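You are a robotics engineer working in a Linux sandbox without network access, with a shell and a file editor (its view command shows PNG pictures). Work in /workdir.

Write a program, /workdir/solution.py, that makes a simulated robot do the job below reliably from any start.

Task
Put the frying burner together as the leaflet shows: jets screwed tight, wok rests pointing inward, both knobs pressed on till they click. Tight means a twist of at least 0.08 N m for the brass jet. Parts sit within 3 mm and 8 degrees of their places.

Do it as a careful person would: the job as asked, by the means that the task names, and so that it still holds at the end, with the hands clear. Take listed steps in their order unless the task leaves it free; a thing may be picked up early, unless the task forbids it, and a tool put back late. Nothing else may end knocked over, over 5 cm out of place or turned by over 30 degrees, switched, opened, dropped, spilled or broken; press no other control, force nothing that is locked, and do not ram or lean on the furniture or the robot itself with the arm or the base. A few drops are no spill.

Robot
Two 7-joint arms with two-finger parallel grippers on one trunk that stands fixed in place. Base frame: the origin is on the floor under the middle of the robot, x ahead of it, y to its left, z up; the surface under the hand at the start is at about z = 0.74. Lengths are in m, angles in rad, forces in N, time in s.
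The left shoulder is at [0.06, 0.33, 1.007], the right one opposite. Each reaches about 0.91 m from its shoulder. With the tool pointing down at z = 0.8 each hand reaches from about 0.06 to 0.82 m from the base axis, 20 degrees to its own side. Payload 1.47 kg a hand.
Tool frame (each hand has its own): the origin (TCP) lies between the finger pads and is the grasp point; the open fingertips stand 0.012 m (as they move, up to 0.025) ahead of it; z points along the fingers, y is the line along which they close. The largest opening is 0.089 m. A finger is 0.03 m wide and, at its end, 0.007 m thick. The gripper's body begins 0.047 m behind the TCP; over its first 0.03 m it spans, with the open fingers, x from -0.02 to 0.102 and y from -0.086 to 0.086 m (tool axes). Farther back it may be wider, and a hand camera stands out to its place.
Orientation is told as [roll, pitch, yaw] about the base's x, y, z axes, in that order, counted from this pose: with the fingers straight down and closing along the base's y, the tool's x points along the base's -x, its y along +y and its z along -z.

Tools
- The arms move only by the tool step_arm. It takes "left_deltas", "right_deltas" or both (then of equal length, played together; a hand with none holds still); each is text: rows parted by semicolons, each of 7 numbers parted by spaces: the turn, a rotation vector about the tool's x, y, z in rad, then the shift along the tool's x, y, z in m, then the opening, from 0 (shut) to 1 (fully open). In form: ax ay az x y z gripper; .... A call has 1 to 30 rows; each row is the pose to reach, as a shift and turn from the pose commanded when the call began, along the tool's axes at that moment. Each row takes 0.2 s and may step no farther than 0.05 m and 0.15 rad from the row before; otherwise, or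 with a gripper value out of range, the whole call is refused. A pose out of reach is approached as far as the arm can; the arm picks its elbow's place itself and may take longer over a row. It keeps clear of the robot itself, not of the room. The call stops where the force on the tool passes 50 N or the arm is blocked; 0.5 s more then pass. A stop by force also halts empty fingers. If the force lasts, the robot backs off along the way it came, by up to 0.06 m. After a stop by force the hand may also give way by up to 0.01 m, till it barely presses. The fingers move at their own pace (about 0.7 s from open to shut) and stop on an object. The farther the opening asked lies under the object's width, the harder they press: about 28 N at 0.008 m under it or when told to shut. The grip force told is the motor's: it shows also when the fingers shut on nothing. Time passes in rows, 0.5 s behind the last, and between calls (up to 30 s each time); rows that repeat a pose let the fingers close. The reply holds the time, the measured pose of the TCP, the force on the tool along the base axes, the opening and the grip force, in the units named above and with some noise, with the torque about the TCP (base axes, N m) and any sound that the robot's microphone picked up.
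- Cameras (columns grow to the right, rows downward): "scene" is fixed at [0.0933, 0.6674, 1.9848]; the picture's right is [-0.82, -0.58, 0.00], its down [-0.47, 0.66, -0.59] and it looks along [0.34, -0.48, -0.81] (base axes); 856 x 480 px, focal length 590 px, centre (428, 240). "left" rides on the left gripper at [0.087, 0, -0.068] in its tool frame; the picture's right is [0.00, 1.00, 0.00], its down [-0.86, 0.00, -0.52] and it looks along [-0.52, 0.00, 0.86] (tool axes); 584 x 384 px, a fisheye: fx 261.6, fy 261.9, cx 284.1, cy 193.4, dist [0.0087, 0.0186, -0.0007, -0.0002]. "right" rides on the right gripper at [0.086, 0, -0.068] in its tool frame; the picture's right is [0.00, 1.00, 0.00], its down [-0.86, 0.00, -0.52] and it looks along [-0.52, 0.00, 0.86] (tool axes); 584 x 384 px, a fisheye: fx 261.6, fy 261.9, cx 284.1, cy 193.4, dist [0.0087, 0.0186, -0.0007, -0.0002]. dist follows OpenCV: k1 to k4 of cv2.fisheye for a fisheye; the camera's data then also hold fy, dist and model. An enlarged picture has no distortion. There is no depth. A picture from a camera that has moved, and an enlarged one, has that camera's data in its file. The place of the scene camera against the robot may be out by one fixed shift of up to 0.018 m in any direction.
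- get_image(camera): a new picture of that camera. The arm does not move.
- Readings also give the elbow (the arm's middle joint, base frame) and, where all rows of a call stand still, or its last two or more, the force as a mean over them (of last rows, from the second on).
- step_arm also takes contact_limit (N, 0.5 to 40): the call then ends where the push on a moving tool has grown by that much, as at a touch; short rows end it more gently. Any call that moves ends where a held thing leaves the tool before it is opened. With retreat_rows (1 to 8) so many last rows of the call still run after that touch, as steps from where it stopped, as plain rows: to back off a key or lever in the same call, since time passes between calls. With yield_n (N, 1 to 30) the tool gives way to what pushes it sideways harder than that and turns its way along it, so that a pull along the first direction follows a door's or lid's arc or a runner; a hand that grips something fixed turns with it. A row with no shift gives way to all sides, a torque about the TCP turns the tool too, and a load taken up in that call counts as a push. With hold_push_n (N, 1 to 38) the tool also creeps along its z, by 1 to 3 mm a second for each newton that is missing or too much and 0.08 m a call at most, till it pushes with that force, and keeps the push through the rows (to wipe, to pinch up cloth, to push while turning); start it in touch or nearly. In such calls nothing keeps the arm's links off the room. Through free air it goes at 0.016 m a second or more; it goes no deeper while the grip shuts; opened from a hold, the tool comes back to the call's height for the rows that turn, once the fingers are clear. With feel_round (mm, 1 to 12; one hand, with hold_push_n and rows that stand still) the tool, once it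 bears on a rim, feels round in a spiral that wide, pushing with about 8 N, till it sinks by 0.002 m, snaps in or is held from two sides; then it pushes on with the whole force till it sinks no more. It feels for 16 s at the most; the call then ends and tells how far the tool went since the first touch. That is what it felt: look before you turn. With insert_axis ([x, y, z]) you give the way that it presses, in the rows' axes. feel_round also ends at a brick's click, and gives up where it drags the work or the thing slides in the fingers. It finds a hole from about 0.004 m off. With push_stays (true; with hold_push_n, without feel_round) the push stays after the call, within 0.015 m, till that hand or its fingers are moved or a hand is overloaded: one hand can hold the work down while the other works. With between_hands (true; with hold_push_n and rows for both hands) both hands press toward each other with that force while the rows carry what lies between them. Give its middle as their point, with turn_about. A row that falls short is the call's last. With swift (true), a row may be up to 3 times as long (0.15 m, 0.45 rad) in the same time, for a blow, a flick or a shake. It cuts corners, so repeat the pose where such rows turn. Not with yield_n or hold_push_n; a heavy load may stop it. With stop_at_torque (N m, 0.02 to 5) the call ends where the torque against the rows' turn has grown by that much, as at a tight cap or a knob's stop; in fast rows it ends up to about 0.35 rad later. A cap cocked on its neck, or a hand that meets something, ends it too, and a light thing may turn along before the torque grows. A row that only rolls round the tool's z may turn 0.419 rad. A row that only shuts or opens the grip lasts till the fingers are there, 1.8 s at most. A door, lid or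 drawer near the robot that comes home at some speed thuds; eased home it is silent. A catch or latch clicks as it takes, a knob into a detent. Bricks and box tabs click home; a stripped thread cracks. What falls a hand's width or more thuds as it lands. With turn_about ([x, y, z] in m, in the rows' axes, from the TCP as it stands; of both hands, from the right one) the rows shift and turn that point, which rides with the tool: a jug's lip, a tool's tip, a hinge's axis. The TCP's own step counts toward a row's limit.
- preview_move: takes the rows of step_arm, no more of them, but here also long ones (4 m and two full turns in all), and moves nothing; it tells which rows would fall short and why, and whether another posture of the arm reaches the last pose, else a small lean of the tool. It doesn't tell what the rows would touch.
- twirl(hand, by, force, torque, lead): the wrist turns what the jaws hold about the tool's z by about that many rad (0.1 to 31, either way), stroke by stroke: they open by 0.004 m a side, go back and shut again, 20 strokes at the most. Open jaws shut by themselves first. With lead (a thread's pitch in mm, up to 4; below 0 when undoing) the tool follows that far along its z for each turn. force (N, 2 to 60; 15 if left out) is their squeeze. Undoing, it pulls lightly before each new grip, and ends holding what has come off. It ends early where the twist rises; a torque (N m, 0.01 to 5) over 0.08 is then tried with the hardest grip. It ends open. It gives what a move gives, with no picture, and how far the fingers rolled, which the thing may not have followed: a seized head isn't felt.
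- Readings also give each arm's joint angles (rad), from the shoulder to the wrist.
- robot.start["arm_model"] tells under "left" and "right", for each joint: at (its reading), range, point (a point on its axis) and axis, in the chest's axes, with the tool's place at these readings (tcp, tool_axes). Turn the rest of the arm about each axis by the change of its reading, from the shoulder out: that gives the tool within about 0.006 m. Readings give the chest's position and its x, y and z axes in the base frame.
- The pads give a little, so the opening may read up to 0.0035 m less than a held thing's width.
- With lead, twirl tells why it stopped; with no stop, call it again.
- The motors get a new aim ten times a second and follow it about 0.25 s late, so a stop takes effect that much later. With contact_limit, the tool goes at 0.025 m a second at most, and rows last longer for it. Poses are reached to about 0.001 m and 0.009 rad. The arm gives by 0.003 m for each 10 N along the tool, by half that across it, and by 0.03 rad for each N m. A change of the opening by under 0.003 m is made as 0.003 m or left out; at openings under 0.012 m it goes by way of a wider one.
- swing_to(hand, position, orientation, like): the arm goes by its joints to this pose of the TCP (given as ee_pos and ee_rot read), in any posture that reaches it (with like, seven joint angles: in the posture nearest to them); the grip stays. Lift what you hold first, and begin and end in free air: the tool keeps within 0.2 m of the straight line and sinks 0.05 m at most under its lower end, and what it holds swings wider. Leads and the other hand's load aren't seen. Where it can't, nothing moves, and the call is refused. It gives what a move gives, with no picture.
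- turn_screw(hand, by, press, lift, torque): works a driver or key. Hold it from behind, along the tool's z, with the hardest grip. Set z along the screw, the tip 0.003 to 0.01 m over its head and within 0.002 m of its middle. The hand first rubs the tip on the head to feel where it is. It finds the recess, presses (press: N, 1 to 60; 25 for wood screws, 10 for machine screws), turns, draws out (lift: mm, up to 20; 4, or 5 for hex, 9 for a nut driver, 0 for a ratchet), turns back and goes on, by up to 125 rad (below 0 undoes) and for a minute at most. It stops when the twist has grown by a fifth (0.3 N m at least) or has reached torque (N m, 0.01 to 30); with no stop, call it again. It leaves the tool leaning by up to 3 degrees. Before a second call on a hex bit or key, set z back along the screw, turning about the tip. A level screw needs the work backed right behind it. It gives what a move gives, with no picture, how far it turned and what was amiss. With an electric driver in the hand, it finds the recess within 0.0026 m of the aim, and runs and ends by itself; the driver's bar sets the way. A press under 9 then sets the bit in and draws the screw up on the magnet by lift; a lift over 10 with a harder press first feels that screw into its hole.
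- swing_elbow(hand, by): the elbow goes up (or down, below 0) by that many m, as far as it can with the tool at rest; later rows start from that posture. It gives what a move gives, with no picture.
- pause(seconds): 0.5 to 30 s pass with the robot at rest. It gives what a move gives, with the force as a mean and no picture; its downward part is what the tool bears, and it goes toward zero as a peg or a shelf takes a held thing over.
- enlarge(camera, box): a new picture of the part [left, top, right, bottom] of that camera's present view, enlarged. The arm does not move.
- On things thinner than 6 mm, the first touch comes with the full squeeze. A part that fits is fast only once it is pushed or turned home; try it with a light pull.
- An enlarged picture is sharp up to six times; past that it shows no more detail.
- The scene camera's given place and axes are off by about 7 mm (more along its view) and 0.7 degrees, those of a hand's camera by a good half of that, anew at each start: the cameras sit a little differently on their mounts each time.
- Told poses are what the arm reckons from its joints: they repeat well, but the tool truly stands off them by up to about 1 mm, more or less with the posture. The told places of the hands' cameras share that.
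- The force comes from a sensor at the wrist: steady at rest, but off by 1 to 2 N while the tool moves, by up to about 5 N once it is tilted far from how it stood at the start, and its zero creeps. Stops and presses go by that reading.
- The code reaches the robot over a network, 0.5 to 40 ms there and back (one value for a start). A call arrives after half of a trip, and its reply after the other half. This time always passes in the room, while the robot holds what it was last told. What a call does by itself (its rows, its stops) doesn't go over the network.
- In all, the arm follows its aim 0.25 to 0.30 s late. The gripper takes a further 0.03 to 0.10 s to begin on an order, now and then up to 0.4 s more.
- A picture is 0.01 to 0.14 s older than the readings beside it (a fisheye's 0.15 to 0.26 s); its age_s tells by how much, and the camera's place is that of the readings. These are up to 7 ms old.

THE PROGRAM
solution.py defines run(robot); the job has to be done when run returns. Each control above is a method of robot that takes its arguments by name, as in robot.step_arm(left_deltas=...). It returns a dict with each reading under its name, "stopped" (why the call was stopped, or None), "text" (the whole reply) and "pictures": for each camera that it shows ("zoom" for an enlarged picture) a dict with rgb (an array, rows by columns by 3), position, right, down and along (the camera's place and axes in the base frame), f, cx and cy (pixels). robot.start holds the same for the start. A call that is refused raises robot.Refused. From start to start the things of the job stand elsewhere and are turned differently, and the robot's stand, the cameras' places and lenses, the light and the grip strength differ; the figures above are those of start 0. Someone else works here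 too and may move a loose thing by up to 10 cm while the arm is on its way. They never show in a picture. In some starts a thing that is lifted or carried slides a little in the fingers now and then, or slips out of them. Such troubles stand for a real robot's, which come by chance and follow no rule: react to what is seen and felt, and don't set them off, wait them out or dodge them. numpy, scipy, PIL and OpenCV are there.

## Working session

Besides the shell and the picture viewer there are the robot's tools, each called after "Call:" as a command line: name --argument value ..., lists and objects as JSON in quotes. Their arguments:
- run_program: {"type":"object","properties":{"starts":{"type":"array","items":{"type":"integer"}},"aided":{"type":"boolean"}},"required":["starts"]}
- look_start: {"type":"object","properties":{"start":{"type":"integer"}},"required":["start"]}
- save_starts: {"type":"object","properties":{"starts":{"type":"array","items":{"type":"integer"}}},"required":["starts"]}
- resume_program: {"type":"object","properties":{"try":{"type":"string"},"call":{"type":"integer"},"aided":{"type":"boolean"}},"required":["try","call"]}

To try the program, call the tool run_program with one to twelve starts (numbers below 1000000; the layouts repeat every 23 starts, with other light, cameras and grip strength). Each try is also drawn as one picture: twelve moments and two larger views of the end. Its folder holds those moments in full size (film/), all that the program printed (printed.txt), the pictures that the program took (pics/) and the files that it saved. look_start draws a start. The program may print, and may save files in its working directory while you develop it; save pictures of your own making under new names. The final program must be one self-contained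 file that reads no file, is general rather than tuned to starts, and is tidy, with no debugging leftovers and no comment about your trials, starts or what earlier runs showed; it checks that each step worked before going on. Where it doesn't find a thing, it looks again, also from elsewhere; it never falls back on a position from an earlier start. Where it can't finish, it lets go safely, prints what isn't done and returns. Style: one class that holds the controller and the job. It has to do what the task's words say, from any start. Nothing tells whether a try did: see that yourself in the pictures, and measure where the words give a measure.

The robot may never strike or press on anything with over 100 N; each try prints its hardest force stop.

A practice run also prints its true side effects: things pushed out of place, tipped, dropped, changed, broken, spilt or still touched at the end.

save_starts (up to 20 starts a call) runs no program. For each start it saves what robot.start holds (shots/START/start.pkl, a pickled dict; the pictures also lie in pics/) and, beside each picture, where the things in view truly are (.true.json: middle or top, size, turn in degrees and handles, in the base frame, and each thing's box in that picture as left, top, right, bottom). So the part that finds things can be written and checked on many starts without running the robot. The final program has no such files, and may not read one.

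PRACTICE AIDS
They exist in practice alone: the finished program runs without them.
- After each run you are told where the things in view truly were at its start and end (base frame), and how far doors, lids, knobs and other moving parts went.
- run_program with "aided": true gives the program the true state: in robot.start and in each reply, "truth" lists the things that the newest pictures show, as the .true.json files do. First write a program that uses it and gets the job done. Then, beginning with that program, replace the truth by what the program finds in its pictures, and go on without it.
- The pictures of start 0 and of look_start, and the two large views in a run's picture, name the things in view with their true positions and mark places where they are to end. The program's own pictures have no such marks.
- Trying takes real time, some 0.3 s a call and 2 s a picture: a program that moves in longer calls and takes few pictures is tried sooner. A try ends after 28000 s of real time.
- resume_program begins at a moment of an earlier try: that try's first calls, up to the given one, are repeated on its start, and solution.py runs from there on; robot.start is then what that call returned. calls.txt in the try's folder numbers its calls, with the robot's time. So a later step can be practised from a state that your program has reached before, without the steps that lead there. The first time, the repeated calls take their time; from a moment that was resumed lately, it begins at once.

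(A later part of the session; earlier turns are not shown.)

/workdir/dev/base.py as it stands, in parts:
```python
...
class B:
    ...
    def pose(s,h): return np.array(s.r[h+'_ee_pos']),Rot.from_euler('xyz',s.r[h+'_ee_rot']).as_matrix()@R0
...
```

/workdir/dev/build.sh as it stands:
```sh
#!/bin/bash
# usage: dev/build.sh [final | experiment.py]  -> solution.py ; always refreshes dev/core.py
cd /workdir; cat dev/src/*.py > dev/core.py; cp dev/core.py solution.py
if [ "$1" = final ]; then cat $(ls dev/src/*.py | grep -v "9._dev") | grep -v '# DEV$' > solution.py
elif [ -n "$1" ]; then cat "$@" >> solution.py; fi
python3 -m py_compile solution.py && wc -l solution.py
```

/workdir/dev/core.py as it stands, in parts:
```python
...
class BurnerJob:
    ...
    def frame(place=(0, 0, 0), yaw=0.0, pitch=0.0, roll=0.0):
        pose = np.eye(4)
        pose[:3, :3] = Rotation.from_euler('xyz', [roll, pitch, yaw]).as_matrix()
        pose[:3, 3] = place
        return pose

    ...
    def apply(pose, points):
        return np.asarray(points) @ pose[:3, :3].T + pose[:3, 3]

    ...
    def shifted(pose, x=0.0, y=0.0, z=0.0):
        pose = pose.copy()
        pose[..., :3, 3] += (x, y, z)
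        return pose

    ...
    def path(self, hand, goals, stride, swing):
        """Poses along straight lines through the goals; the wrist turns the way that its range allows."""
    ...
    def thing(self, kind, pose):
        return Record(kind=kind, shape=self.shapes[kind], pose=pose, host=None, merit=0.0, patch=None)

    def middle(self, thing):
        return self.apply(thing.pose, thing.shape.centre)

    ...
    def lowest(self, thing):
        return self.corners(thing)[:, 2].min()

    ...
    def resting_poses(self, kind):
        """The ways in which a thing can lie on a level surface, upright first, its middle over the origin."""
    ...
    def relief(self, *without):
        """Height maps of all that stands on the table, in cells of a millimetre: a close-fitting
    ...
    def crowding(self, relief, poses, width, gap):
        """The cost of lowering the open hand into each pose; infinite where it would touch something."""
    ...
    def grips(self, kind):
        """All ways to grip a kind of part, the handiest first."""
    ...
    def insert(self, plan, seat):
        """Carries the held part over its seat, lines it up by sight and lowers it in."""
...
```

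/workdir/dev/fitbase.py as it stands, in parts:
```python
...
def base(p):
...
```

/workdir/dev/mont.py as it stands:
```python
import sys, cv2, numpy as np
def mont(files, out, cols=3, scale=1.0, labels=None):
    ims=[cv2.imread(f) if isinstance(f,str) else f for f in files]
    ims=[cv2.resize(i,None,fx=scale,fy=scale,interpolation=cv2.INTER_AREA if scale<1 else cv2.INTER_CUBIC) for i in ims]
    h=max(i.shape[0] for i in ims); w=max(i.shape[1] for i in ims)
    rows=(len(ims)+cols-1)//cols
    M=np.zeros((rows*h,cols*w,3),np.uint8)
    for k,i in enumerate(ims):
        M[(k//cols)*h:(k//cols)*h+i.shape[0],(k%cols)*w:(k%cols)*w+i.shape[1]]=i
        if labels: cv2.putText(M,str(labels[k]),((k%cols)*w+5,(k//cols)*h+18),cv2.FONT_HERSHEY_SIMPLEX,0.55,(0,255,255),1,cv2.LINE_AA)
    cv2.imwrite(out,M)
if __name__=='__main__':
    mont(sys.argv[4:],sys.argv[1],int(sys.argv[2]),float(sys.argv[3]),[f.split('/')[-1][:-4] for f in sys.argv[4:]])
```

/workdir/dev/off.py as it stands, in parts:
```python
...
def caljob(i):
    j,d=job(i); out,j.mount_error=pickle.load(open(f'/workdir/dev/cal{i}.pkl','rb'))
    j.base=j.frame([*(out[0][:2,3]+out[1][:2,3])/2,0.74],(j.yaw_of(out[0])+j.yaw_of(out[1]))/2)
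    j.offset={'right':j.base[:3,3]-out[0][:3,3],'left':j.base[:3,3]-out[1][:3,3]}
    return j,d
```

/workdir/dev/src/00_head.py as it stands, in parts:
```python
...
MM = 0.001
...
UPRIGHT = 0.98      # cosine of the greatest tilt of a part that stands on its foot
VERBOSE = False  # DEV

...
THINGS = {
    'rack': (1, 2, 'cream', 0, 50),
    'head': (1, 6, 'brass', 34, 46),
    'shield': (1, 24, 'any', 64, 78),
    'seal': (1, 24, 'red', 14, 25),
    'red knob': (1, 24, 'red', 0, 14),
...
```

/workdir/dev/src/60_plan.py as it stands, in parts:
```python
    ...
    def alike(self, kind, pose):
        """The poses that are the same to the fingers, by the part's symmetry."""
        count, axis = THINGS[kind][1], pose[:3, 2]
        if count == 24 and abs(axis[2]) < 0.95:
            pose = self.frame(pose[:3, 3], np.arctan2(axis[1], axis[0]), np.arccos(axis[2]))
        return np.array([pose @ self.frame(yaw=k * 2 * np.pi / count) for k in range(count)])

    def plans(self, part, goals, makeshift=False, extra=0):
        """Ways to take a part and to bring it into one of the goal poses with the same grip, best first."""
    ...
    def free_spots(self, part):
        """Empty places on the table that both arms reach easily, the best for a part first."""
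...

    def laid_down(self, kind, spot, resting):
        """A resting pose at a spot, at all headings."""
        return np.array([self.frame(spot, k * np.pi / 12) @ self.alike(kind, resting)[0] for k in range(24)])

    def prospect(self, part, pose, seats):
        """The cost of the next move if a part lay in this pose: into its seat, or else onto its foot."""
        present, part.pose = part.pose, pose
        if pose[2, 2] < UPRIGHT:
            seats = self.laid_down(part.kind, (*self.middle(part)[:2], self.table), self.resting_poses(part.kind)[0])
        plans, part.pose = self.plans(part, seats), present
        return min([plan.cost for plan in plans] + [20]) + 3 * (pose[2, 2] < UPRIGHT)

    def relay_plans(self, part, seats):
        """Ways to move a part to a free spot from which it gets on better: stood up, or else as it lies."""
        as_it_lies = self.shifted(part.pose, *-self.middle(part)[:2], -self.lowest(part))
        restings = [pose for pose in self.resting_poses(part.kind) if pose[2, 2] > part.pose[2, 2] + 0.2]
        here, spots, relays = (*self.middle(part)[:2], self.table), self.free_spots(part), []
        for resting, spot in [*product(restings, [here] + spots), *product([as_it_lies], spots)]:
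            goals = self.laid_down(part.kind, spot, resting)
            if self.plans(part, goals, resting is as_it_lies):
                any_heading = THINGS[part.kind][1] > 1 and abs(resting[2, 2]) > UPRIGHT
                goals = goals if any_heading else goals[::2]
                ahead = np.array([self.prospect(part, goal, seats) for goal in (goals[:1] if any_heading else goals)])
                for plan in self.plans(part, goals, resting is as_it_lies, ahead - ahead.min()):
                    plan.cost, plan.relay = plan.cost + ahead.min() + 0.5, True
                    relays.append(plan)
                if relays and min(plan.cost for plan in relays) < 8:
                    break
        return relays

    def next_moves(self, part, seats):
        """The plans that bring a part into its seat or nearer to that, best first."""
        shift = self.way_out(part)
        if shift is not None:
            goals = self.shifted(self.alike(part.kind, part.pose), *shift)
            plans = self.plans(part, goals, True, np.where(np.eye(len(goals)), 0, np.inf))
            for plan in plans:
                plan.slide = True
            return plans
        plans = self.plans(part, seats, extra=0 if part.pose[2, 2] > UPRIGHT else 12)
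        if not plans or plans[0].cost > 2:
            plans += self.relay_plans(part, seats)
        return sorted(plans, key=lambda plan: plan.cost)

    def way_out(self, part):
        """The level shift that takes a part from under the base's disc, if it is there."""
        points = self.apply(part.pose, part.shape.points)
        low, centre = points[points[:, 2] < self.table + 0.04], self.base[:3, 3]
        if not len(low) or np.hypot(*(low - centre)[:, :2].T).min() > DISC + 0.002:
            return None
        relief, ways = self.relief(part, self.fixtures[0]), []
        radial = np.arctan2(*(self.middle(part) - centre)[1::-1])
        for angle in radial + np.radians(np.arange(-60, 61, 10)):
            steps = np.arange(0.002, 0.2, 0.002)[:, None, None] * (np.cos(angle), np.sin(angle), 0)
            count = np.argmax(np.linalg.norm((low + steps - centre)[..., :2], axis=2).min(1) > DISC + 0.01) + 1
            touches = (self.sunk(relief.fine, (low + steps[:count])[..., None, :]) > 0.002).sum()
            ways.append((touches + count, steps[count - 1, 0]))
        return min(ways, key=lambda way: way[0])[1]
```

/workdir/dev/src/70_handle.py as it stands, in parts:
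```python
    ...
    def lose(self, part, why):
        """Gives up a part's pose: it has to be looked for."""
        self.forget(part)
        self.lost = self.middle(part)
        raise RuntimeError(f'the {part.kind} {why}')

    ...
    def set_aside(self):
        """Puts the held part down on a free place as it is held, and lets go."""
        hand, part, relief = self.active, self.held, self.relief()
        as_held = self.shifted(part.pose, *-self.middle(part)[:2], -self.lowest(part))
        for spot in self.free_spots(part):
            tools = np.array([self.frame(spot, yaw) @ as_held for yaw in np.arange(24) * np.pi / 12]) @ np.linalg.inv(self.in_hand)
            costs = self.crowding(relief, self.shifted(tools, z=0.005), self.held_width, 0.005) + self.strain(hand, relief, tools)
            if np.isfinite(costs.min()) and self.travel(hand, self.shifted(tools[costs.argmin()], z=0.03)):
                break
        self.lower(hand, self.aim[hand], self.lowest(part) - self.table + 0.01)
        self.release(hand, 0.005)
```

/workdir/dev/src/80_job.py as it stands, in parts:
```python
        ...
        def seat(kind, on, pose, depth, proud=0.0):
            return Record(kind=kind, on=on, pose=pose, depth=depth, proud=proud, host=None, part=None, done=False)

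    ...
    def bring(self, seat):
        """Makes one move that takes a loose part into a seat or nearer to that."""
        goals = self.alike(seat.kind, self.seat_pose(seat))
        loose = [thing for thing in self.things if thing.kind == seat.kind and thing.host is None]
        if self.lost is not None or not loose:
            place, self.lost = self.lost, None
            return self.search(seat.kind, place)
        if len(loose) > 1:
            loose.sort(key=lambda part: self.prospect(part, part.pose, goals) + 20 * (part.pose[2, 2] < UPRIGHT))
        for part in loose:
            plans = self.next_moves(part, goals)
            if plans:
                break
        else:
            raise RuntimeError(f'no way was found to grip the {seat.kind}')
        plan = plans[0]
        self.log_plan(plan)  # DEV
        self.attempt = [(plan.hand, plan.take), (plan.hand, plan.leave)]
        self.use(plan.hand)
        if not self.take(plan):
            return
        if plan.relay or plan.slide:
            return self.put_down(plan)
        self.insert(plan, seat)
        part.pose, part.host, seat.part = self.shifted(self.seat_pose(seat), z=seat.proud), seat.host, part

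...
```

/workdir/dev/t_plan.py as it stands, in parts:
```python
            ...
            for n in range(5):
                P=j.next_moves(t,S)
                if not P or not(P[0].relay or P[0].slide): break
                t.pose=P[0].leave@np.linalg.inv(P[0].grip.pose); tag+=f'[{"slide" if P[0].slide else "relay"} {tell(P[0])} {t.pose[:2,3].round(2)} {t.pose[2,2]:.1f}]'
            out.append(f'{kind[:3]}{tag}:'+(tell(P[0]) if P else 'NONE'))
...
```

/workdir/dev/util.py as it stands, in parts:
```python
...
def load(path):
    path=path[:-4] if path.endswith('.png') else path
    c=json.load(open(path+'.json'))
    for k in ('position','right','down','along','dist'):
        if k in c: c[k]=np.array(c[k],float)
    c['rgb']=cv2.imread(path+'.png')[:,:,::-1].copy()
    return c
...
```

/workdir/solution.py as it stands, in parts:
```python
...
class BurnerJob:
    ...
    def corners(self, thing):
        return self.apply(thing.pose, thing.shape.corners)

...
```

```bash
cd /workdir && python3 - <<'EOF'
def sub(path, old, new, count=1):
    s=open(path).read()
    assert old in s, (path, old)
    open(path,'w').write(s.replace(old,new,count))
p='dev/src/60_plan.py'
s=open(p).read()
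a=s.index("    def laid_down"); b=s.index("    def next_moves")
new='''    def laid_down(self, kind, spot, resting):
        """A resting pose at a spot, at all headings; a round part may also be left a little tipped on its foot."""
        poses = [self.alike(kind, resting)[0]]
        if THINGS[kind][1] == 24 and resting[2, 2] > UPRIGHT:
            tipped = [self.frame(pitch=tilt) for tilt in (TIPPED, -TIPPED)]
            poses += [self.shifted(pose, z=-self.apply(pose, self.shapes[kind].corners)[:, 2].min()) for pose in tipped]
        return np.array([self.frame(spot, k * np.pi / 12) @ pose for pose in poses for k in range(24)])

    def prospect(self, part, pose, seats):
        """The cost of the next move if a part lay in this pose: into its seat, or else onto its foot."""
        present, part.pose = part.pose, pose
        if pose[2, 2] < UPRIGHT:
            seats = self.laid_down(part.kind, (*self.middle(part)[:2], self.table), self.resting_poses(part.kind)[0])
        plans, part.pose = self.plans(part, seats), present
        return min([plan.cost for plan in plans] + [20]) + 3 * (pose[2, 2] < UPRIGHT)

    def relay_plans(self, part, seats):
        """Ways to move a part to a free spot from which it gets on better: stood up, or else as it lies."""
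        as_it_lies = self.shifted(part.pose, *-self.middle(part)[:2], -self.lowest(part))
        restings = [pose for pose in self.resting_poses(part.kind) if pose[2, 2] > part.pose[2, 2] + 0.2]
        here, spots, relays = (*self.middle(part)[:2], self.table), self.free_spots(part), []
        for resting, spot in [*product(restings, [here] + spots), *product([as_it_lies], spots)]:
            goals = self.laid_down(part.kind, spot, resting)
            if self.plans(part, goals, resting is as_it_lies):
                if THINGS[part.kind][1] > 1 and abs(resting[2, 2]) > UPRIGHT:
                    ahead = self.prospect(part, goals[0], seats) + 0.3 * (np.abs(goals[:, 2, 2]) < UPRIGHT)
                else:
                    goals = goals[::2]
                    ahead = np.array([self.prospect(part, goal, seats) for goal in goals])
                    ahead = 0.6 * ahead + 0.2 * (np.roll(ahead, 1) + np.roll(ahead, -1))
                for plan in self.plans(part, goals, resting is as_it_lies, ahead - ahead.min()):
                    plan.cost, plan.relay = plan.cost + ahead.min() + 0.5, True
                    relays.append(plan)
                if relays and min(plan.cost for plan in relays) < 9:
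                    break
        return relays

'''
open(p,'w').write(s[:a]+new+s[b:])
sub('dev/src/00_head.py',"VERBOSE = False","TIPPED = 0.33      # tilt from which a round part drops back onto its foot\nVERBOSE = False")
EOF
dev/build.sh dev/exp1.py && cd dev && python3 t_right.py | head -5;  K=jet python3 t_plan.py 0 1 2 5
```

```text
1716 solution.py
[0, 91, 98, 180]
(0.4, -0.15) 0:r2.5/36/36 30:r2.5/36/36 60:r3.4/36/36 90:l3.2/36/36 120:l2.8/36/36 150:l3.3/21/51 180:r3.2/36/36 210:r2.6/36/36 240:r2.6/36/36 270:r2.5/36/36 300:l2.7/36/36 330:l2.7/36/36
(0.4, -0.3) 0:r2.9/36/36 30:r3.2/36/36 60:l3.9/21/51 90:- 120:- 150:r3.8/36/36 180:r3.0/36/36 210:r2.9/36/36 240:r2.9/36/36 270:r2.9/36/36 300:r2.9/36/36 330:r2.9/36/36
(0.55, -0.3) 0:r2.5/36/36 30:r2.8/36/36 60:l3.9/36/36 90:- 120:- 150:r3.2/36/36 180:r2.5/36/36 210:r2.5/36/36 240:r2.5/36/36 270:r2.5/36/36 300:r2.5/36/36 330:r2.7/36/36
(0.35, 0.0) 0:r2.5/36/36 30:r2.5/36/36 60:r2.5/36/36 90:- 120:l2.5/36/36 150:l2.5/36/36 180:l2.5/36/36 210:l2.5/36/36 240:- 270:- 300:r2.5/36/36 330:r2.5/36/36
0 120 jet:r0.3/5/5 jet:r0.5/10/10 jet:r0.3 jet:l0.4 jet:r0.5/5/5 jet[relay r5.2/21/51 [0.35 0.2 ] 0.9][relay l4.7/10/8 [0.36 0.11] 0.9][relay r4.7/19/19 [0.34 0.21] 0.9][relay l4.4/19/19 [0.36 0.11] 0.9][relay l4.6/19/19 [0.34 0.2 ] 0.9]:l4.6/19/19
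1 12 jet:r0.3/5/5 jet:r0.5/10/10 jet:r0.2 jet:r0.3/5/5 jet:r0.3 jet:NONE
2 80 jet:l0.6/15/15 jet:l0.6/15/15 jet:r0.4/10/10 jet:l0.5/5/5 jet:r0.3/5/5 jet[relay r13.2/46/46M [0.46 0.01] -0.0][relay r3.7/36/36 [ 0.47 -0.  ] 0.9][relay l4.3/19/19 [ 0.46 -0.1 ] 0.9][relay r4.4/19/19 [ 0.43 -0.18] 0.9][relay r4.4/19/19 [ 0.47 -0.1 ] 0.9]:r4.4/19/19
5 55 jet:r0.2 jet:r0.3 jet:r0.2 jet:r0.2 jet:r0.4/10/10 jet[relay r7.9/1/1 [ 0.41 -0.15] -0.0][relay l4.2/36/36 [ 0.4  -0.15] 0.9][relay r4.4/6/4 [0.46 0.01] 0.9][relay r4.3/10/9 [0.5 0.1] 0.9][relay r4.3/14/14 [0.42 0.14] 0.9]:r4.3/14/14
```

```bash
cd /workdir/dev && sed -i 's|t.pose=P\[0\].leave@np.linalg.inv(P\[0\].grip.pose); tag|t.pose=P[0].leave@np.linalg.inv(P[0].grip.pose); t.pose=j.settled(t); tag|; s|                P=j.next_moves(t,S)|                t1=time.time(); P=j.next_moves(t,S); tag+=f"<{time.time()-t1:.0f}s>"*(time.time()-t1>2)|' t_plan.py && (K=jet python3 t_plan.py 0 5 & K=jet python3 t_plan.py 2; wait); cat > /tmp/t2.py <<'EOF'
import sys; sys.path.insert(0,'/workdir/dev')
from off import *
np.set_printoptions(linewidth=200,suppress=True,precision=3)
i=1
j,d=caljob(i); T=[j.thing(k,p) for k,p in pickle.load(open(f'/workdir/dev/things{i}.pkl','rb'))]; j.fixtures=T[:3]; j.things=T[3:]
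t=[t for t in j.things if t.kind=='jet' and t.pose[2,2]<.9][0]; print(t.pose, j.base[:3,3])
for o in j.things: 
    if np.linalg.norm(j.middle(o)-j.middle(t))<.1: print(o.kind,j.middle(o))
rel=j.relief()
x,y=np.int32((j.middle(t)[:2]-core.MAP_ORIGIN)/MM)
im=np.uint8(np.clip((rel.fine[x-80:x+80,y-80:y+80]-.74)*4000,0,255)); cv2.imwrite('/tmp/m.png',cv2.resize(im,None,fx=4,fy=4,interpolation=0))
for g in j.grips('jet'):
    c=j.crowding(rel,j.alike('jet',t.pose)@g.pose,g.width,.0028)
    if np.isfinite(c.min()): print(g.cost,g.width,c.min())
EOF
python3 /tmp/t2.py; grep things /workdir/runs/016_start1/log.txt | head -1 | tr ';' '\n' | grep LY
```

```text
0 21 jet:r0.3/5/5 jet:r0.5/10/10 jet:r0.3 jet:l0.4 jet:r0.5/5/5 jet<2s>[relay r5.2/21/51 [0.34 0.21] 1.0]:l0.5/5/5
5 13 jet:r0.2 jet:r0.3 jet:r0.2 jet:r0.2 jet:r0.4/10/10 jet<4s>[relay r7.9/1/1 [ 0.41 -0.15] -0.1][relay l4.7/43/36 [ 0.4  -0.15] 1.0]:r0.2
2 39 jet:l0.6/15/15 jet:l0.6/15/15 jet:r0.4/10/10 jet:l0.5/5/5 jet:r0.3/5/5 jet<5s>[relay r13.2/46/46M [0.46 0.01] -0.1][relay r4.0/43/36 [ 0.47 -0.01] 1.0]:l0.3
[[ 0.523 -0.018 -0.852  0.48 ]
 [-0.853 -0.011 -0.523  0.028]
 [ 0.     1.    -0.021  0.749]
 [ 0.     0.     0.     1.   ]] [ 0.665 -0.02   0.74 ]
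seal [0.42  0.003 0.744]
jet [0.467 0.02  0.748]
1.55 0.016 0.9265969663858413
 jet 0.47 0.456 0.011 0.751 LYING
```

View /tmp/m.png

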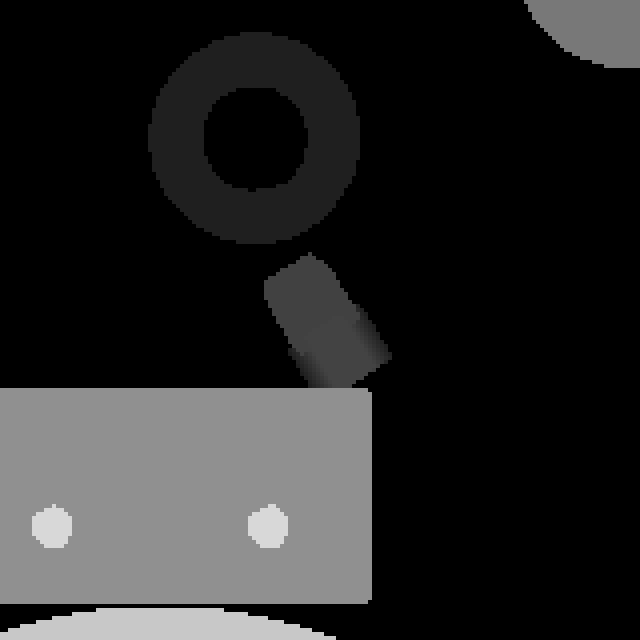

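```bash
cd /workdir && python3 - <<'EOF'
def sub(path, old, new, count=1):
    s=open(path).read()
    assert old in s, (path, old)
    open(path,'w').write(s.replace(old,new,count))
p='dev/src/60_plan.py'
sub(p,'''    def relay_plans(self, part, seats):
        """Ways to move a part to a free spot from which it gets on better: stood up, or else as it lies."""
        as_it_lies = self.shifted(part.pose, *-self.middle(part)[:2], -self.lowest(part))
''','''    def as_it_lies(self, part):
        """A part's present pose as a resting pose."""
        return self.shifted(part.pose, *-self.middle(part)[:2], -self.lowest(part))

    def relay_plans(self, part, seats):
        """Ways to move a part to a free spot from which it gets on better: stood up, or else as it lies."""
        as_it_lies = self.as_it_lies(part)
''')
sub(p,'''    def way_out(self, part):''','''    def clearing_moves(self, part):
        """Plans that take a loose neighbour away from a part that it hems in."""
        def distance(other):
            return np.linalg.norm(self.corners(other) - self.middle(part), axis=1).min()

        neighbours = [other for other in self.things if other is not part and other.host is None and other.kind != 'rack']
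        for other in sorted(neighbours, key=distance):
            for spot in self.free_spots(other) if distance(other) < 0.06 and self.way_out(other) is None else ():
                plans = self.plans(other, self.laid_down(other.kind, spot, self.as_it_lies(other))[:24], True)
                for plan in plans:
                    plan.relay = True
                if plans:
                    return plans
        return []

    def way_out(self, part):''')
sub('dev/src/70_handle.py',"""        as_held = self.shifted(part.pose, *-self.middle(part)[:2], -self.lowest(part))
""","""        as_held = self.as_it_lies(part)
""")
sub('dev/src/80_job.py',"""        for part in loose:
            plans = self.next_moves(part, goals)
            if plans:
                break
        else:
            raise RuntimeError(f'no way was found to grip the {seat.kind}')
        plan = plans[0]
""","""        plans = next(filter(None, (self.next_moves(part, goals) for part in loose)), None) or self.clearing_moves(loose[0])
        if not plans:
            self.lose(loose[0], 'cannot be gripped where it seems to be')
        plan, part = plans[0], plans[0].part
""")
EOF
dev/build.sh dev/exp1.py; python3 -m pyflakes solution.py 2>/dev/null | head
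```

```text
1732 solution.py
```

Call:
run_program --starts '[0,1,2,3,4,5,7,8,10]' --aided true

```text
start 0: the program ran to its end; ended at 387 s after 266 calls; force stops 0; side effects: none; picture: runs/017_start0/film.png
truly, at the start (base frame, m): fibre seal middle [0.519, 0.186, 0.744], turned -91.0 degrees; burner head middle [0.643, 0.168, 0.766], turned -56.0 degrees; flame spreader middle [0.445, 0.173, 0.755], turned -84.0 degrees; wind shield middle [0.601, 0.407, 0.76], turned -17.0 degrees; wok rest middle [0.394, -0.277, 0.781], turned -72.0 degrees; wok rest middle [0.64, -0.226, 0.781], turned -86.0 degrees; wok rest middle [0.811, -0.35, 0.781], turned 18.0 degrees; wok rest middle [0.515, -0.427, 0.781], turned -148.0 degrees; brass jet middle [0.724, -0.251, 0.755], turned 45.0 degrees; brass jet middle [0.722, -0.481, 0.755], turned -43.0 degrees; brass jet middle [0.368, -0.177, 0.755], turned -176.0 degrees; brass jet middle [0.469, -0.354, 0.748], turned -13.0 degrees; brass jet middle [0.744, -0.209, 0.755], turned -112.0 degrees; brass jet middle [0.365, -0.385, 0.755], turned 6.0 degrees; red valve knob middle [0.425, 0.005, 0.756], turned -73.0 degrees; black valve knob middle [0.513, 0.252, 0.756], turned 85.0 degrees
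truly, at the end (base frame, m): burner head middle [0.665, -0.02, 0.824], turned -92.0 degrees; flame spreader middle [0.445, 0.173, 0.755], turned -84.0 degrees; wind shield middle [0.601, 0.407, 0.76], turned -17.0 degrees; wok rest middle [0.394, -0.277, 0.781], turned -72.0 degrees; wok rest middle [0.64, -0.226, 0.781], turned -86.0 degrees; wok rest middle [0.811, -0.35, 0.781], turned 18.0 degrees; wok rest middle [0.515, -0.427, 0.781], turned -148.0 degrees; brass jet middle [0.724, -0.251, 0.755], turned 45.0 degrees; brass jet middle [0.722, -0.481, 0.755], turned -43.0 degrees; brass jet middle [0.368, -0.177, 0.755], turned -176.0 degrees; brass jet middle [0.7, -0.001, 0.828], turned -138.0 degrees; brass jet middle [0.744, -0.209, 0.755], turned -112.0 degrees; brass jet middle [0.365, -0.385, 0.755], turned 6.0 degrees; red valve knob middle [0.425, 0.005, 0.756], turned -73.0 degrees; black valve knob middle [0.513, 0.252, 0.756], turned 85.0 degrees; jet rack middle [0.525, -0.254, 0.748], turned -95.0 degrees
The burner is put together.

start 1: the program ran to its end; ended at 433 s after 314 calls; force stops 0; side effects: none; picture: runs/017_start1/film.png
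truly, at the start (base frame, m): fibre seal middle [0.42, 0.004, 0.744], turned 41.0 degrees; burner head middle [0.675, 0.193, 0.766], turned 32.0 degrees; flame spreader middle [0.375, 0.097, 0.755], turned -36.0 degrees; wind shield middle [0.733, 0.408, 0.76], turned 54.0 degrees; wok rest middle [0.711, -0.405, 0.781], turned 12.0 degrees; wok rest middle [0.379, -0.212, 0.781], turned 4.0 degrees; wok rest middle [0.623, -0.488, 0.781], turned 101.0 degrees; wok rest middle [0.812, -0.34, 0.781], turned 102.0 degrees; brass jet middle [0.411, -0.162, 0.755], turned -178.0 degrees; brass jet middle [0.489, -0.251, 0.755], turned -120.0 degrees; brass jet middle [0.573, -0.17, 0.763], turned 82.0 degrees; brass jet middle [0.615, -0.274, 0.763], turned 148.0 degrees; brass jet middle [0.467, 0.022, 0.749], turned 131.0 degrees; brass jet middle [0.718, -0.277, 0.755], turned -168.0 degrees; red valve knob middle [0.619, -0.334, 0.756], turned 140.0 degrees; black valve knob middle [0.529, 0.132, 0.756], turned -31.0 degrees
truly, at the end (base frame, m): burner head middle [0.665, -0.02, 0.824], turned 25.0 degrees; flame spreader middle [0.375, 0.097, 0.755], turned -36.0 degrees; wind shield middle [0.733, 0.408, 0.76], turned 54.0 degrees; wok rest middle [0.711, -0.405, 0.781], turned 12.0 degrees; wok rest middle [0.379, -0.212, 0.781], turned 4.0 degrees; wok rest middle [0.623, -0.488, 0.781], turned 101.0 degrees; wok rest middle [0.812, -0.34, 0.781], turned 102.0 degrees; brass jet middle [0.411, -0.162, 0.755], turned -178.0 degrees; brass jet middle [0.489, -0.251, 0.755], turned -120.0 degrees; brass jet middle [0.573, -0.17, 0.763], turned 82.0 degrees; brass jet middle [0.615, -0.274, 0.763], turned 148.0 degrees; brass jet middle [0.701, -0.003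, 0.828], turned -149.0 degrees; brass jet middle [0.718, -0.277, 0.755], turned -168.0 degrees; red valve knob middle [0.619, -0.334, 0.756], turned 140.0 degrees; black valve knob middle [0.529, 0.132, 0.756], turned -31.0 degrees
The burner is put together.

start 2: the program ran to its end; ended at 427 s after 288 calls; force stops 0; side effects: none; picture: runs/017_start2/film.png
truly, at the start (base frame, m): fibre seal middle [0.456, 0.086, 0.744], turned -121.0 degrees; burner head middle [0.723, 0.218, 0.766], turned -84.0 degrees; flame spreader middle [0.513, 0.251, 0.755], turned -98.0 degrees; wind shield middle [0.627, 0.438, 0.76], turned 90.0 degrees; wok rest middle [0.725, -0.258, 0.781], turned -153.0 degrees; wok rest middle [0.586, -0.381, 0.781], turned 28.0 degrees; wok rest middle [0.807, -0.334, 0.781], turned 45.0 degrees; wok rest middle [0.779, -0.166, 0.781], turned -97.0 degrees; brass jet middle [0.584, -0.097, 0.755], turned -66.0 degrees; brass jet middle [0.523, -0.152, 0.755], turned -116.0 degrees; brass jet middle [0.487, -0.279, 0.755], turned 81.0 degrees; brass jet middle [0.499, -0.07, 0.755], turned -1.0 degrees; brass jet middle [0.581, -0.26, 0.763], turned 163.0 degrees; brass jet middle [0.631, -0.107, 0.748], turned 120.0 degrees; red valve knob middle [0.389, -0.036, 0.756], turned -151.0 degrees; black valve knob middle [0.444, 0.212, 0.756], turned 128.0 degrees
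truly, at the end (base frame, m): burner head middle [0.715, 0.03, 0.824], turned -92.0 degrees; flame spreader middle [0.513, 0.251, 0.755], turned -98.0 degrees; wind shield middle [0.627, 0.438, 0.76], turned 90.0 degrees; wok rest middle [0.725, -0.258, 0.781], turned -153.0 degrees; wok rest middle [0.586, -0.381, 0.781], turned 28.0 degrees; wok rest middle [0.807, -0.334, 0.781], turned 45.0 degrees; wok rest middle [0.779, -0.166, 0.781], turned -97.0 degrees; brass jet middle [0.584, -0.097, 0.755], turned -66.0 degrees; brass jet middle [0.523, -0.152, 0.755], turned -116.0 degrees; brass jet middle [0.487, -0.279, 0.755], turned 81.0 degrees; brass jet middle [0.499, -0.07, 0.755], turned -1.0 degrees; brass jet middle [0.581, -0.26, 0.763], turned 163.0 degrees; brass jet middle [0.75, 0.049, 0.828], turned -47.0 degrees; black valve knob middle [0.444, 0.212, 0.756], turned 128.0 degrees
The burner is put together.

start 3: the program ran to its end; ended at 497 s after 338 calls; force stops 0; side effects: none; picture: runs/017_start3/film.png
truly, at the start (base frame, m): fibre seal middle [0.477, 0.152, 0.744], turned 175.0 degrees; burner head middle [0.694, 0.154, 0.766], turned 20.0 degrees; flame spreader middle [0.435, 0.039, 0.755], turned 109.0 degrees; wind shield middle [0.653, 0.334, 0.76], turned 103.0 degrees; wok rest middle [0.512, -0.398, 0.781], turned -104.0 degrees; wok rest middle [0.411, -0.403, 0.781], turned -37.0 degrees; wok rest middle [0.711, -0.181, 0.781], turned 0.0 degrees; wok rest middle [0.399, -0.205, 0.781], turned 31.0 degrees; brass jet middle [0.695, -0.295, 0.755], turned -8.0 degrees; brass jet middle [0.609, -0.184, 0.755], turned -129.0 degrees; brass jet middle [0.354, -0.073, 0.755], turned 152.0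 degrees; brass jet middle [0.655, -0.268, 0.755], turned -62.0 degrees; brass jet middle [0.699, -0.248, 0.755], turned -38.0 degrees; brass jet middle [0.634, -0.386, 0.755], turned 41.0 degrees; red valve knob middle [0.526, -0.126, 0.756], turned 133.0 degrees; black valve knob middle [0.433, -0.038, 0.756], turned 105.0 degrees
truly, at the end (base frame, m): burner head middle [0.665, -0.019, 0.824], turned 29.0 degrees; flame spreader middle [0.435, 0.039, 0.755], turned 109.0 degrees; wind shield middle [0.653, 0.334, 0.76], turned 103.0 degrees; wok rest middle [0.512, -0.398, 0.781], turned -104.0 degrees; wok rest middle [0.411, -0.403, 0.781], turned -37.0 degrees; wok rest middle [0.711, -0.181, 0.781], turned 0.0 degrees; wok rest middle [0.399, -0.205, 0.781], turned 31.0 degrees; brass jet middle [0.695, -0.295, 0.755], turned -8.0 degrees; brass jet middle [0.609, -0.184, 0.755], turned -129.0 degrees; brass jet middle [0.7, 0.0, 0.828], turned -165.0 degrees; brass jet middle [0.699, -0.04, 0.828], turned -65.0 degrees; brass jet middle [0.699, -0.248, 0.755], turned -38.0 degrees; brass jet middle [0.634, -0.386, 0.755], turned 41.0 degrees; red valve knob middle [0.526, -0.126, 0.756], turned 133.0 degrees; jet rack middle [0.53, -0.275, 0.748], turned -90.0 degrees
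The burner is put together.

start 4: the program ran to its end; ended at 470 s after 381 calls; force stops 0; side effects: none; picture: runs/017_start4/film.png
truly, at the start (base frame, m): fibre seal middle [0.332, -0.124, 0.744], turned -113.0 degrees; burner head middle [0.7, 0.11, 0.766], turned 49.0 degrees; flame spreader middle [0.365, 0.003, 0.755], turned 29.0 degrees; wind shield middle [0.673, 0.309, 0.76], turned 152.0 degrees; wok rest middle [0.666, -0.521, 0.781], turned 87.0 degrees; wok rest middle [0.555, -0.474, 0.781], turned -148.0 degrees; wok rest middle [0.427, -0.327, 0.781], turned 84.0 degrees; wok rest middle [0.679, -0.306, 0.781], turned 27.0 degrees; brass jet middle [0.69, -0.399, 0.755], turned -65.0 degrees; brass jet middle [0.754, -0.425, 0.755], turned -177.0 degrees; brass jet middle [0.643, -0.245, 0.755], turned 157.0 degrees; brass jet middle [0.51, 0.016, 0.755], turned 149.0 degrees; brass jet middle [0.377, -0.336, 0.755], turned -60.0 degrees; brass jet middle [0.702, -0.256, 0.755], turned -80.0 degrees; red valve knob middle [0.635, -0.399, 0.756], turned 131.0 degrees; black valve knob middle [0.504, 0.155, 0.756], turned -16.0 degrees
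truly, at the end (base frame, m): burner head middle [0.665, -0.07, 0.824], turned 27.0 degrees; flame spreader middle [0.365, 0.003, 0.755], turned 29.0 degrees; wind shield middle [0.673, 0.309, 0.76], turned 152.0 degrees; wok rest middle [0.666, -0.521, 0.781], turned 87.0 degrees; wok rest middle [0.555, -0.474, 0.781], turned -148.0 degrees; wok rest middle [0.427, -0.327, 0.781], turned 84.0 degrees; wok rest middle [0.679, -0.306, 0.781], turned 27.0 degrees; brass jet middle [0.69, -0.399, 0.755], turned -65.0 degrees; brass jet middle [0.629, -0.087, 0.828], turned -146.0 degrees; brass jet middle [0.643, -0.245, 0.755], turned 157.0 degrees; brass jet middle [0.632, -0.047, 0.828], turned 159.0 degrees; brass jet middle [0.377, -0.336, 0.755], turned -60.0 degrees; brass jet middle [0.702, -0.256, 0.755], turned -80.0 degrees; red valve knob middle [0.635, -0.399, 0.756], turned 131.0 degrees; black valve knob middle [0.504, 0.155, 0.756], turned -16.0 degrees; jet rack middle [0.53, -0.325, 0.748], turned -90.0 degrees
The burner is put together.

start 5: the program ran to its end; ended at 386 s after 299 calls; force stops 0; side effects: none; picture: runs/017_start5/film.png
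truly, at the start (base frame, m): fibre seal middle [0.726, 0.189, 0.744], turned 76.0 degrees; burner head middle [0.635, 0.064, 0.766], turned -93.0 degrees; flame spreader middle [0.352, 0.014, 0.755], turned 131.0 degrees; wind shield middle [0.493, 0.32, 0.76], turned -119.0 degrees; wok rest middle [0.655, -0.276, 0.781], turned -137.0 degrees; wok rest middle [0.481, -0.23, 0.781], turned -95.0 degrees; wok rest middle [0.747, -0.287, 0.781], turned -116.0 degrees; wok rest middle [0.311, -0.287, 0.781], turned -178.0 degrees; brass jet middle [0.433, -0.403, 0.755], turned 34.0 degrees; brass jet middle [0.515, -0.428, 0.748], turned 89.0 degrees; brass jet middle [0.644, -0.562, 0.755], turned 54.0 degrees; brass jet middle [0.782, -0.466, 0.755], turned 85.0 degrees; brass jet middle [0.599, -0.524, 0.755], turned 122.0 degrees; brass jet middle [0.699, -0.51, 0.755], turned -52.0 degrees; red valve knob middle [0.427, -0.495, 0.756], turned -180.0 degrees; black valve knob middle [0.338, -0.223, 0.756], turned -9.0 degrees
truly, at the end (base frame, m): burner head middle [0.665, -0.119, 0.824], turned -93.0 degrees; flame spreader middle [0.352, 0.014, 0.755], turned 131.0 degrees; wok rest middle [0.655, -0.276, 0.781], turned -137.0 degrees; wok rest middle [0.481, -0.23, 0.781], turned -95.0 degrees; wok rest middle [0.747, -0.287, 0.781], turned -116.0 degrees; wok rest middle [0.311, -0.287, 0.781], turned -178.0 degrees; brass jet middle [0.433, -0.403, 0.755], turned 34.0 degrees; brass jet middle [0.701, -0.101, 0.828], turned 162.0 degrees; brass jet middle [0.644, -0.562, 0.755], turned 54.0 degrees; brass jet middle [0.782, -0.466, 0.755], turned 85.0 degrees; brass jet middle [0.599, -0.524, 0.755], turned 122.0 degrees; brass jet middle [0.699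, -0.51, 0.755], turned -52.0 degrees; red valve knob middle [0.427, -0.495, 0.756], turned -180.0 degrees; black valve knob middle [0.338, -0.223, 0.756], turned -9.0 degrees; jet rack middle [0.582, -0.399, 0.748], turned -90.0 degrees
The burner is put together.

start 7: the program ran to its end; ended at 404 s after 306 calls; force stops 0; side effects: none; picture: runs/017_start7/film.png
truly, at the start (base frame, m): fibre seal middle [0.441, 0.417, 0.744], turned 144.0 degrees; burner head middle [0.642, 0.216, 0.766], turned -36.0 degrees; flame spreader middle [0.494, 0.263, 0.755], turned -163.0 degrees; wind shield middle [0.613, 0.48, 0.76], turned 98.0 degrees; wok rest middle [0.663, -0.086, 0.781], turned 123.0 degrees; wok rest middle [0.795, -0.242, 0.781], turned 173.0 degrees; wok rest middle [0.539, -0.363, 0.781], turned 101.0 degrees; wok rest middle [0.699, -0.164, 0.781], turned 164.0 degrees; brass jet middle [0.621, -0.365, 0.755], turned 117.0 degrees; brass jet middle [0.592, -0.276, 0.755], turned 86.0 degrees; brass jet middle [0.392, -0.277, 0.755], turned -155.0 degrees; brass jet middle [0.416, -0.057, 0.755], turned 172.0 degrees; brass jet middle [0.451, -0.014, 0.755], turned -80.0 degrees; brass jet middle [0.767, -0.079, 0.755], turned -84.0 degrees; red valve knob middle [0.41, -0.2, 0.756], turned -138.0 degrees; black valve knob middle [0.605, 0.347, 0.756], turned -20.0 degrees
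truly, at the end (base frame, m): burner head middle [0.665, 0.08, 0.824], turned -31.0 degrees; flame spreader middle [0.494, 0.263, 0.755], turned -163.0 degrees; wind shield middle [0.613, 0.48, 0.76], turned 98.0 degrees; wok rest middle [0.663, -0.086, 0.781], turned 123.0 degrees; wok rest middle [0.795, -0.242, 0.781], turned 173.0 degrees; wok rest middle [0.539, -0.363, 0.781], turned 101.0 degrees; wok rest middle [0.699, -0.164, 0.781], turned 164.0 degrees; brass jet middle [0.621, -0.365, 0.755], turned 117.0 degrees; brass jet middle [0.592, -0.276, 0.755], turned 86.0 degrees; brass jet middle [0.392, -0.277, 0.755], turned -155.0 degrees; brass jet middle [0.7, 0.1, 0.828], turned -124.0 degrees; brass jet middle [0.7, 0.06, 0.828], turned -57.0 degrees; brass jet middle [0.767, -0.079, 0.755], turned -84.0 degrees; red valve knob middle [0.41, -0.2, 0.756], turned -138.0 degrees; black valve knob middle [0.605, 0.347, 0.756], turned -20.0 degrees
The burner is put together.

start 8: the program ran to its end; ended at 261 s after 208 calls; force stops 0; side effects: none; picture: runs/017_start8/film.png
truly, at the start (base frame, m): fibre seal middle [0.685, 0.234, 0.744], turned 20.0 degrees; burner head middle [0.382, 0.068, 0.766], turned -159.0 degrees; flame spreader middle [0.516, 0.191, 0.755], turned 122.0 degrees; wind shield middle [0.709, 0.434, 0.76], turned -102.0 degrees; wok rest middle [0.785, -0.348, 0.781], turned -131.0 degrees; wok rest middle [0.624, -0.473, 0.781], turned 44.0 degrees; wok rest middle [0.674, -0.162, 0.781], turned 23.0 degrees; wok rest middle [0.467, -0.397, 0.781], turned -57.0 degrees; brass jet middle [0.564, -0.411, 0.755], turned 163.0 degrees; brass jet middle [0.55, -0.235, 0.763], turned -42.0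 degrees; brass jet middle [0.748, -0.486, 0.755], turned 158.0 degrees; brass jet middle [0.386, -0.153, 0.755], turned -152.0 degrees; brass jet middle [0.678, -0.321, 0.755], turned -32.0 degrees; brass jet middle [0.832, -0.445, 0.755], turned -166.0 degrees; red valve knob middle [0.392, -0.096, 0.756], turned 117.0 degrees; black valve knob middle [0.381, 0.236, 0.756], turned -127.0 degrees
truly, at the end (base frame, m): fibre seal middle [0.685, 0.234, 0.744], turned 20.0 degrees; burner head middle [0.382, 0.068, 0.766], turned -159.0 degrees; flame spreader middle [0.516, 0.191, 0.755], turned 122.0 degrees; wind shield middle [0.709, 0.434, 0.76], turned -102.0 degrees; wok rest middle [0.603, -0.082, 0.831], turned -135.0 degrees; wok rest middle [0.728, 0.042, 0.831], turned 45.0 degrees; wok rest middle [0.603, 0.042, 0.831], turned 135.0 degrees; wok rest middle [0.728, -0.082, 0.831], turned -45.0 degrees; brass jet middle [0.564, -0.411, 0.755], turned 163.0 degrees; brass jet middle [0.55, -0.235, 0.763], turned -42.0 degrees; brass jet middle [0.748, -0.486, 0.755], turned 158.0 degrees; brass jet middle [0.386, -0.153, 0.755], turned -152.0 degrees; brass jet middle [0.678, -0.321, 0.755], turned -32.0 degrees; brass jet middle [0.832, -0.445, 0.755], turned -166.0 degrees; red valve knob middle [0.392, -0.096, 0.756], turned 117.0 degrees; black valve knob middle [0.381, 0.236, 0.756], turned -127.0 degrees
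The burner is put together.

start 10: the program ran to its end; ended at 286 s after 215 calls; force stops 0; side effects: none; picture: runs/017_start10/film.png
truly, at the start (base frame, m): fibre seal middle [0.52, 0.255, 0.744], turned 105.0 degrees; burner head middle [0.698, 0.161, 0.766], turned 27.0 degrees; flame spreader middle [0.365, 0.24, 0.755], turned 67.0 degrees; wind shield middle [0.674, 0.409, 0.76], turned 151.0 degrees; wok rest middle [0.362, -0.096, 0.781], turned -154.0 degrees; wok rest middle [0.584, -0.141, 0.781], turned -21.0 degrees; wok rest middle [0.578, -0.439, 0.781], turned 35.0 degrees; wok rest middle [0.872, -0.303, 0.781], turned 67.0 degrees; brass jet middle [0.715, -0.172, 0.755], turned 81.0 degrees; brass jet middle [0.513, -0.159, 0.755], turned 163.0 degrees; brass jet middle [0.683, -0.408, 0.755], turned -11.0 degrees; brass jet middle [0.618, -0.266, 0.755], turned 76.0 degrees; brass jet middle [0.39, -0.283, 0.755], turned 57.0 degrees; brass jet middle [0.678, -0.212, 0.755], turned -26.0 degrees; red valve knob middle [0.484, 0.049, 0.756], turned 81.0 degrees; black valve knob middle [0.417, 0.162, 0.756], turned -129.0 degrees
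truly, at the end (base frame, m): fibre seal middle [0.52, 0.255, 0.744], turned 105.0 degrees; burner head middle [0.698, 0.161, 0.766], turned 27.0 degrees; flame spreader middle [0.365, 0.24, 0.755], turned 67.0 degrees; wind shield middle [0.674, 0.409, 0.76], turned 151.0 degrees; wok rest middle [0.603, 0.043, 0.831], turned 135.0 degrees; wok rest middle [0.728, 0.043, 0.831], turned 45.0 degrees; wok rest middle [0.602, -0.082, 0.831], turned -135.0 degrees; brass jet middle [0.715, -0.172, 0.755], turned 81.0 degrees; brass jet middle [0.513, -0.159, 0.755], turned 163.0 degrees; brass jet middle [0.683, -0.408, 0.755], turned -11.0 degrees; brass jet middle [0.618, -0.266, 0.755], turned 76.0 degrees; brass jet middle [0.39, -0.283, 0.755], turned 57.0 degrees; brass jet middle [0.678, -0.212, 0.755], turned -26.0 degrees; red valve knob middle [0.484, 0.049, 0.756], turned 81.0 degrees; jet rack middle [0.53, -0.275, 0.748], turned -90.0 degrees
BUG Refused('row 1 steps farther than a row can; nothing moved')
Setback: row 1 steps farther than a row can; nothing moved.
The burner is put together.
```

```bash
cd /workdir; for s in 0 1 2 3 4 5 7; do echo "== $s"; grep -E " plan jet| put down| strokes | twist |SETBACK|heard|crack" runs/017_start$s/log.txt | awk '$2=="twist"{printf "%.2f(%.0f) ", $3, $4*1e4; f=1; next} {if(f)print ""; f=0; print}' | cut -c1-330; echo; done; grep -A14 BUG runs/017_start10/log.txt | cut -c1-150
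```

```text
== 0
 166.1 plan jet right relay  4.979 tilts 21 51 w 0.016 gaps 0.005 0.005 [467.9 -357.4 770.5] [356.7 192.3 768.2]
 212.4 put down jet 0.7989 [348.3 203.3 739.8] 1
 212.4 plan jet right   0.5329 tilts 10 10 w 0.016 gaps 0.005 0.005 [346.4 200.3 781.3] [697.6 -2.4 853.3]
 247.3 strokes right False 2.28 11.46
 360.4 strokes right False 0.8 5.73
0.07(188) 0.08(188) 0.09(188) 0.07(184) -0.03(181) -0.08(177) -0.07(173) -0.12(167) -0.05(167) -0.01(163) 0.08(163) 0.10(163) 0.10(163) 0.11(163) 0.14(163) 0.23(167) 

== 1
 167.2 plan jet left relay makeshift 12.89 tilts 8 8 w 0.019 gaps 0.0028 0.005 [457.6 12.6 771.2] [457.8 173.6 771.2]
 207.7 put down jet 0.7328 [462.0 176.2 748.2] -0.02118
 207.7 plan jet right relay  4.111 tilts 36 36 w 0.016 gaps 0.005 0.005 [438.0 184.6 770.0] [454.1 170.0 773.6]
 242.0 put down jet 0.5913 [450.3 180.6 739.6] 1
 242.0 plan jet right   0.4609 tilts 10 10 w 0.016 gaps 0.005 0.005 [448.3 177.7 781.1] [697.1 -2.7 853.1]
 273.4 strokes right False 2.28 11.46
 383.0 strokes right False 0.8 5.73
0.05(189) 0.11(189) 0.14(189) 0.14(189) 0.13(189) 0.15(189) 0.14(189) 0.11(189) 0.10(189) 0.06(183) -0.00(183) -0.03(180) -0.04(180) -0.05(177) -0.12(168) -0.06(168) 
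 409.5 strokes right False 2.28 11.46
 421.2 strokes right False 0.8 5.73
0.28(180) 

== 2
 169.0 plan jet right relay makeshift 12.78 tilts 46 46 w 0.019 gaps 0.0028 0.005 [631.8 -108.1 770.0] [399.2 128.3 770.0]
 218.9 put down jet 0.7427 [385.3 136.8 748.9] -0.02118
 218.9 plan jet right relay  3.904 tilts 46 26 w 0.016 gaps 0.005 0.005 [411.4 122.2 770.4] [387.7 132.3 778.5]
 241.0 put down jet 0.7657 [397.5 130.4 740.3] 1
 241.0 plan jet left   0.7402 tilts 15 15 w 0.016 gaps 0.005 0.005 [393.8 126.7 781.4] [744.7 48.6 853.4]
 286.7 strokes left False 1.8 17.19
 412.0 strokes left False 0.6 22.92
0.06(184) 0.09(184) 0.10(184) 0.13(184) 0.14(184) 0.14(184) 0.22(184) 

== 3
 153.3 put down head 0.6878 [701.8 168.6 740.1] 1
 178.0 plan jet left   0.2879 tilts 10 10 w 0.016 gaps 0.005 0.005 [350.8 -69.5 781.6] [696.9 0.1 853.6]
 216.7 strokes left False 2.28 11.46
 332.7 strokes right False 0.8 5.73
0.10(177) 0.12(177) 0.12(177) 0.15(177) 0.15(177) 0.20(177) 
 343.3 plan jet right   0.3313 tilts 5 5 w 0.016 gaps 0.005 0.005 [653.2 -267.2 781.9] [698.0 -38.3 853.9]
 379.8 strokes right False 2.88 5.73
 479.2 strokes right True 0.8 0
0.05(165) 0.07(165) 0.08(165) 0.08(165) 0.12(165) 0.12(165) 0.14(165) 0.14(165) 0.17(165) 

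== 4
 184.5 plan jet left   0.0145 tilts 0 0 w 0.016 gaps 0.005 0.005 [511.1 17.1 781.7] [631.9 -49.4 853.7]
 219.8 strokes left True 5.28 0
 265.8 strokes left True 0.8 8.538e-07
0.08(189) 0.17(189) 
 273.3 plan jet right   0.3079 tilts 0 0 w 0.016 gaps 0.005 0.005 [750.1 -424.3 781.7] [626.4 -91.2 853.7]
 318.3 strokes right True 5.4 0
 368.2 strokes right True 0.8 0
0.05(189) 0.04(189) 0.04(189) 0.06(189) 0.03(184) 0.01(184) -0.04(180) -0.05(177) -0.07(172) -0.02(168) 0.06(163) 0.08(163) 0.10(163) 0.12(163) 0.12(163) 0.12(163) 
 395.7 strokes right True 5.4 0
 408.3 strokes right True 0.8 0
0.09(184) 0.24(184) 
 421.6 strokes right True 0.8 0
0.05(180) 0.26(184) 0.24(184) 0.23(189) 0.22(189) 0.18(189) 0.07(189) 0.06(189) 0.03(184) 0.03(184) -0.03(180) -0.01(180) -0.04(177) -0.06(172) -0.02(168) -0.03(168) 
 446.7 strokes right True 0.8 0
0.13(180) 0.22(184) 0.25(184) 0.24(189) 0.20(189) 0.18(189) 0.16(189) 0.08(189) 0.03(184) 0.03(184) -0.04(180) -0.02(180) -0.04(180) -0.06(177) -0.10(172) -0.02(168) 

== 5
 136.6 put down seal 0.9161 [511.6 146.9 740.1] 1
 202.0 plan jet right relay  7.628 tilts 1 1 w 0.016 gaps 0.005 0.005 [510.4 -427.9 768.5] [392.4 -147.1 768.5]
 236.2 put down jet 0.8047 [414.4 -146.9 748.7] -0.02118
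 236.2 plan jet left relay  3.946 tilts 36 36 w 0.016 gaps 0.005 0.005 [389.0 -147.2 770.5] [405.6 -135.8 774.1]
 275.5 put down jet 0.7793 [400.0 -148.2 740.1] 1
 275.5 plan jet right   0.2087 tilts 0 0 w 0.016 gaps 0.005 0.005 [400.0 -148.2 781.9] [700.6 -99.4 853.9]
 316.9 strokes right True 5.4 0
 362.4 strokes right True 0.8 0
0.04(187) 0.10(187) 0.08(187) 0.03(184) 0.02(184) -0.01(180) -0.07(176) -0.09(173) -0.08(167) 0.02(164) 0.07(164) 0.12(164) 0.13(164) 0.13(164) 0.20(164) 

== 7
 162.8 put down head 0.7506 [631.1 269.8 740.0] 1
 187.6 plan jet left   0.04295 tilts 0 0 w 0.016 gaps 0.005 0.005 [414.2 -56.8 781.8] [698.8 100.4 853.8]
 232.5 strokes left True 5.4 0
 281.0 strokes left True 0.8 0
-0.02(180) -0.08(176) -0.08(172) -0.12(168) -0.00(168) 0.07(164) 0.13(164) 0.14(164) 0.15(164) 
 296.2 plan jet left   0.2127 tilts 5 5 w 0.016 gaps 0.005 0.005 [452.9 -15.9 782.1] [701.4 59.0 854.1]
 339.4 strokes left True 5.4 8.538e-07
 388.3 strokes left True 0.8 8.538e-07
-0.08(176) -0.11(168) -0.04(168) 0.05(164) 0.12(164) 0.13(164) 0.16(164) 

 215.1 BUG Traceback (most recent call last):
  File "solution.py", line 1585, in fill
    self.bring(seat)
    ~~~~~~~~~~^^^^^^
  File "solution.py", line 1722, in bring
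    return _bring(self, seat)
  File "solution.py", line 1562, in bring
    if not self.take(plan):
           ~~~~~~~~~^^^^^^
  File "solution.py", line 1260, in take
    if not self.travel(hand, self.shifted(plan.take, z=clearance + 0.02), width + 2 * plan.take_gap):
           ~~~~~~~~~~~^^^^^^^^^^^^^^^^^^^^^^^^^^^^^^^^^^^^^^^^^^^^^^^^^^^^^^^^^^^^^^^^^^^^^^^^^^^^^^
  File "solution.py", line 423, in travel
    if not self.pass_over(hand, goal, width) or self.contorted(hand):
           ~~~~~~~~~~~~~~^^^^^^^^^^^^^^^^^^^
```

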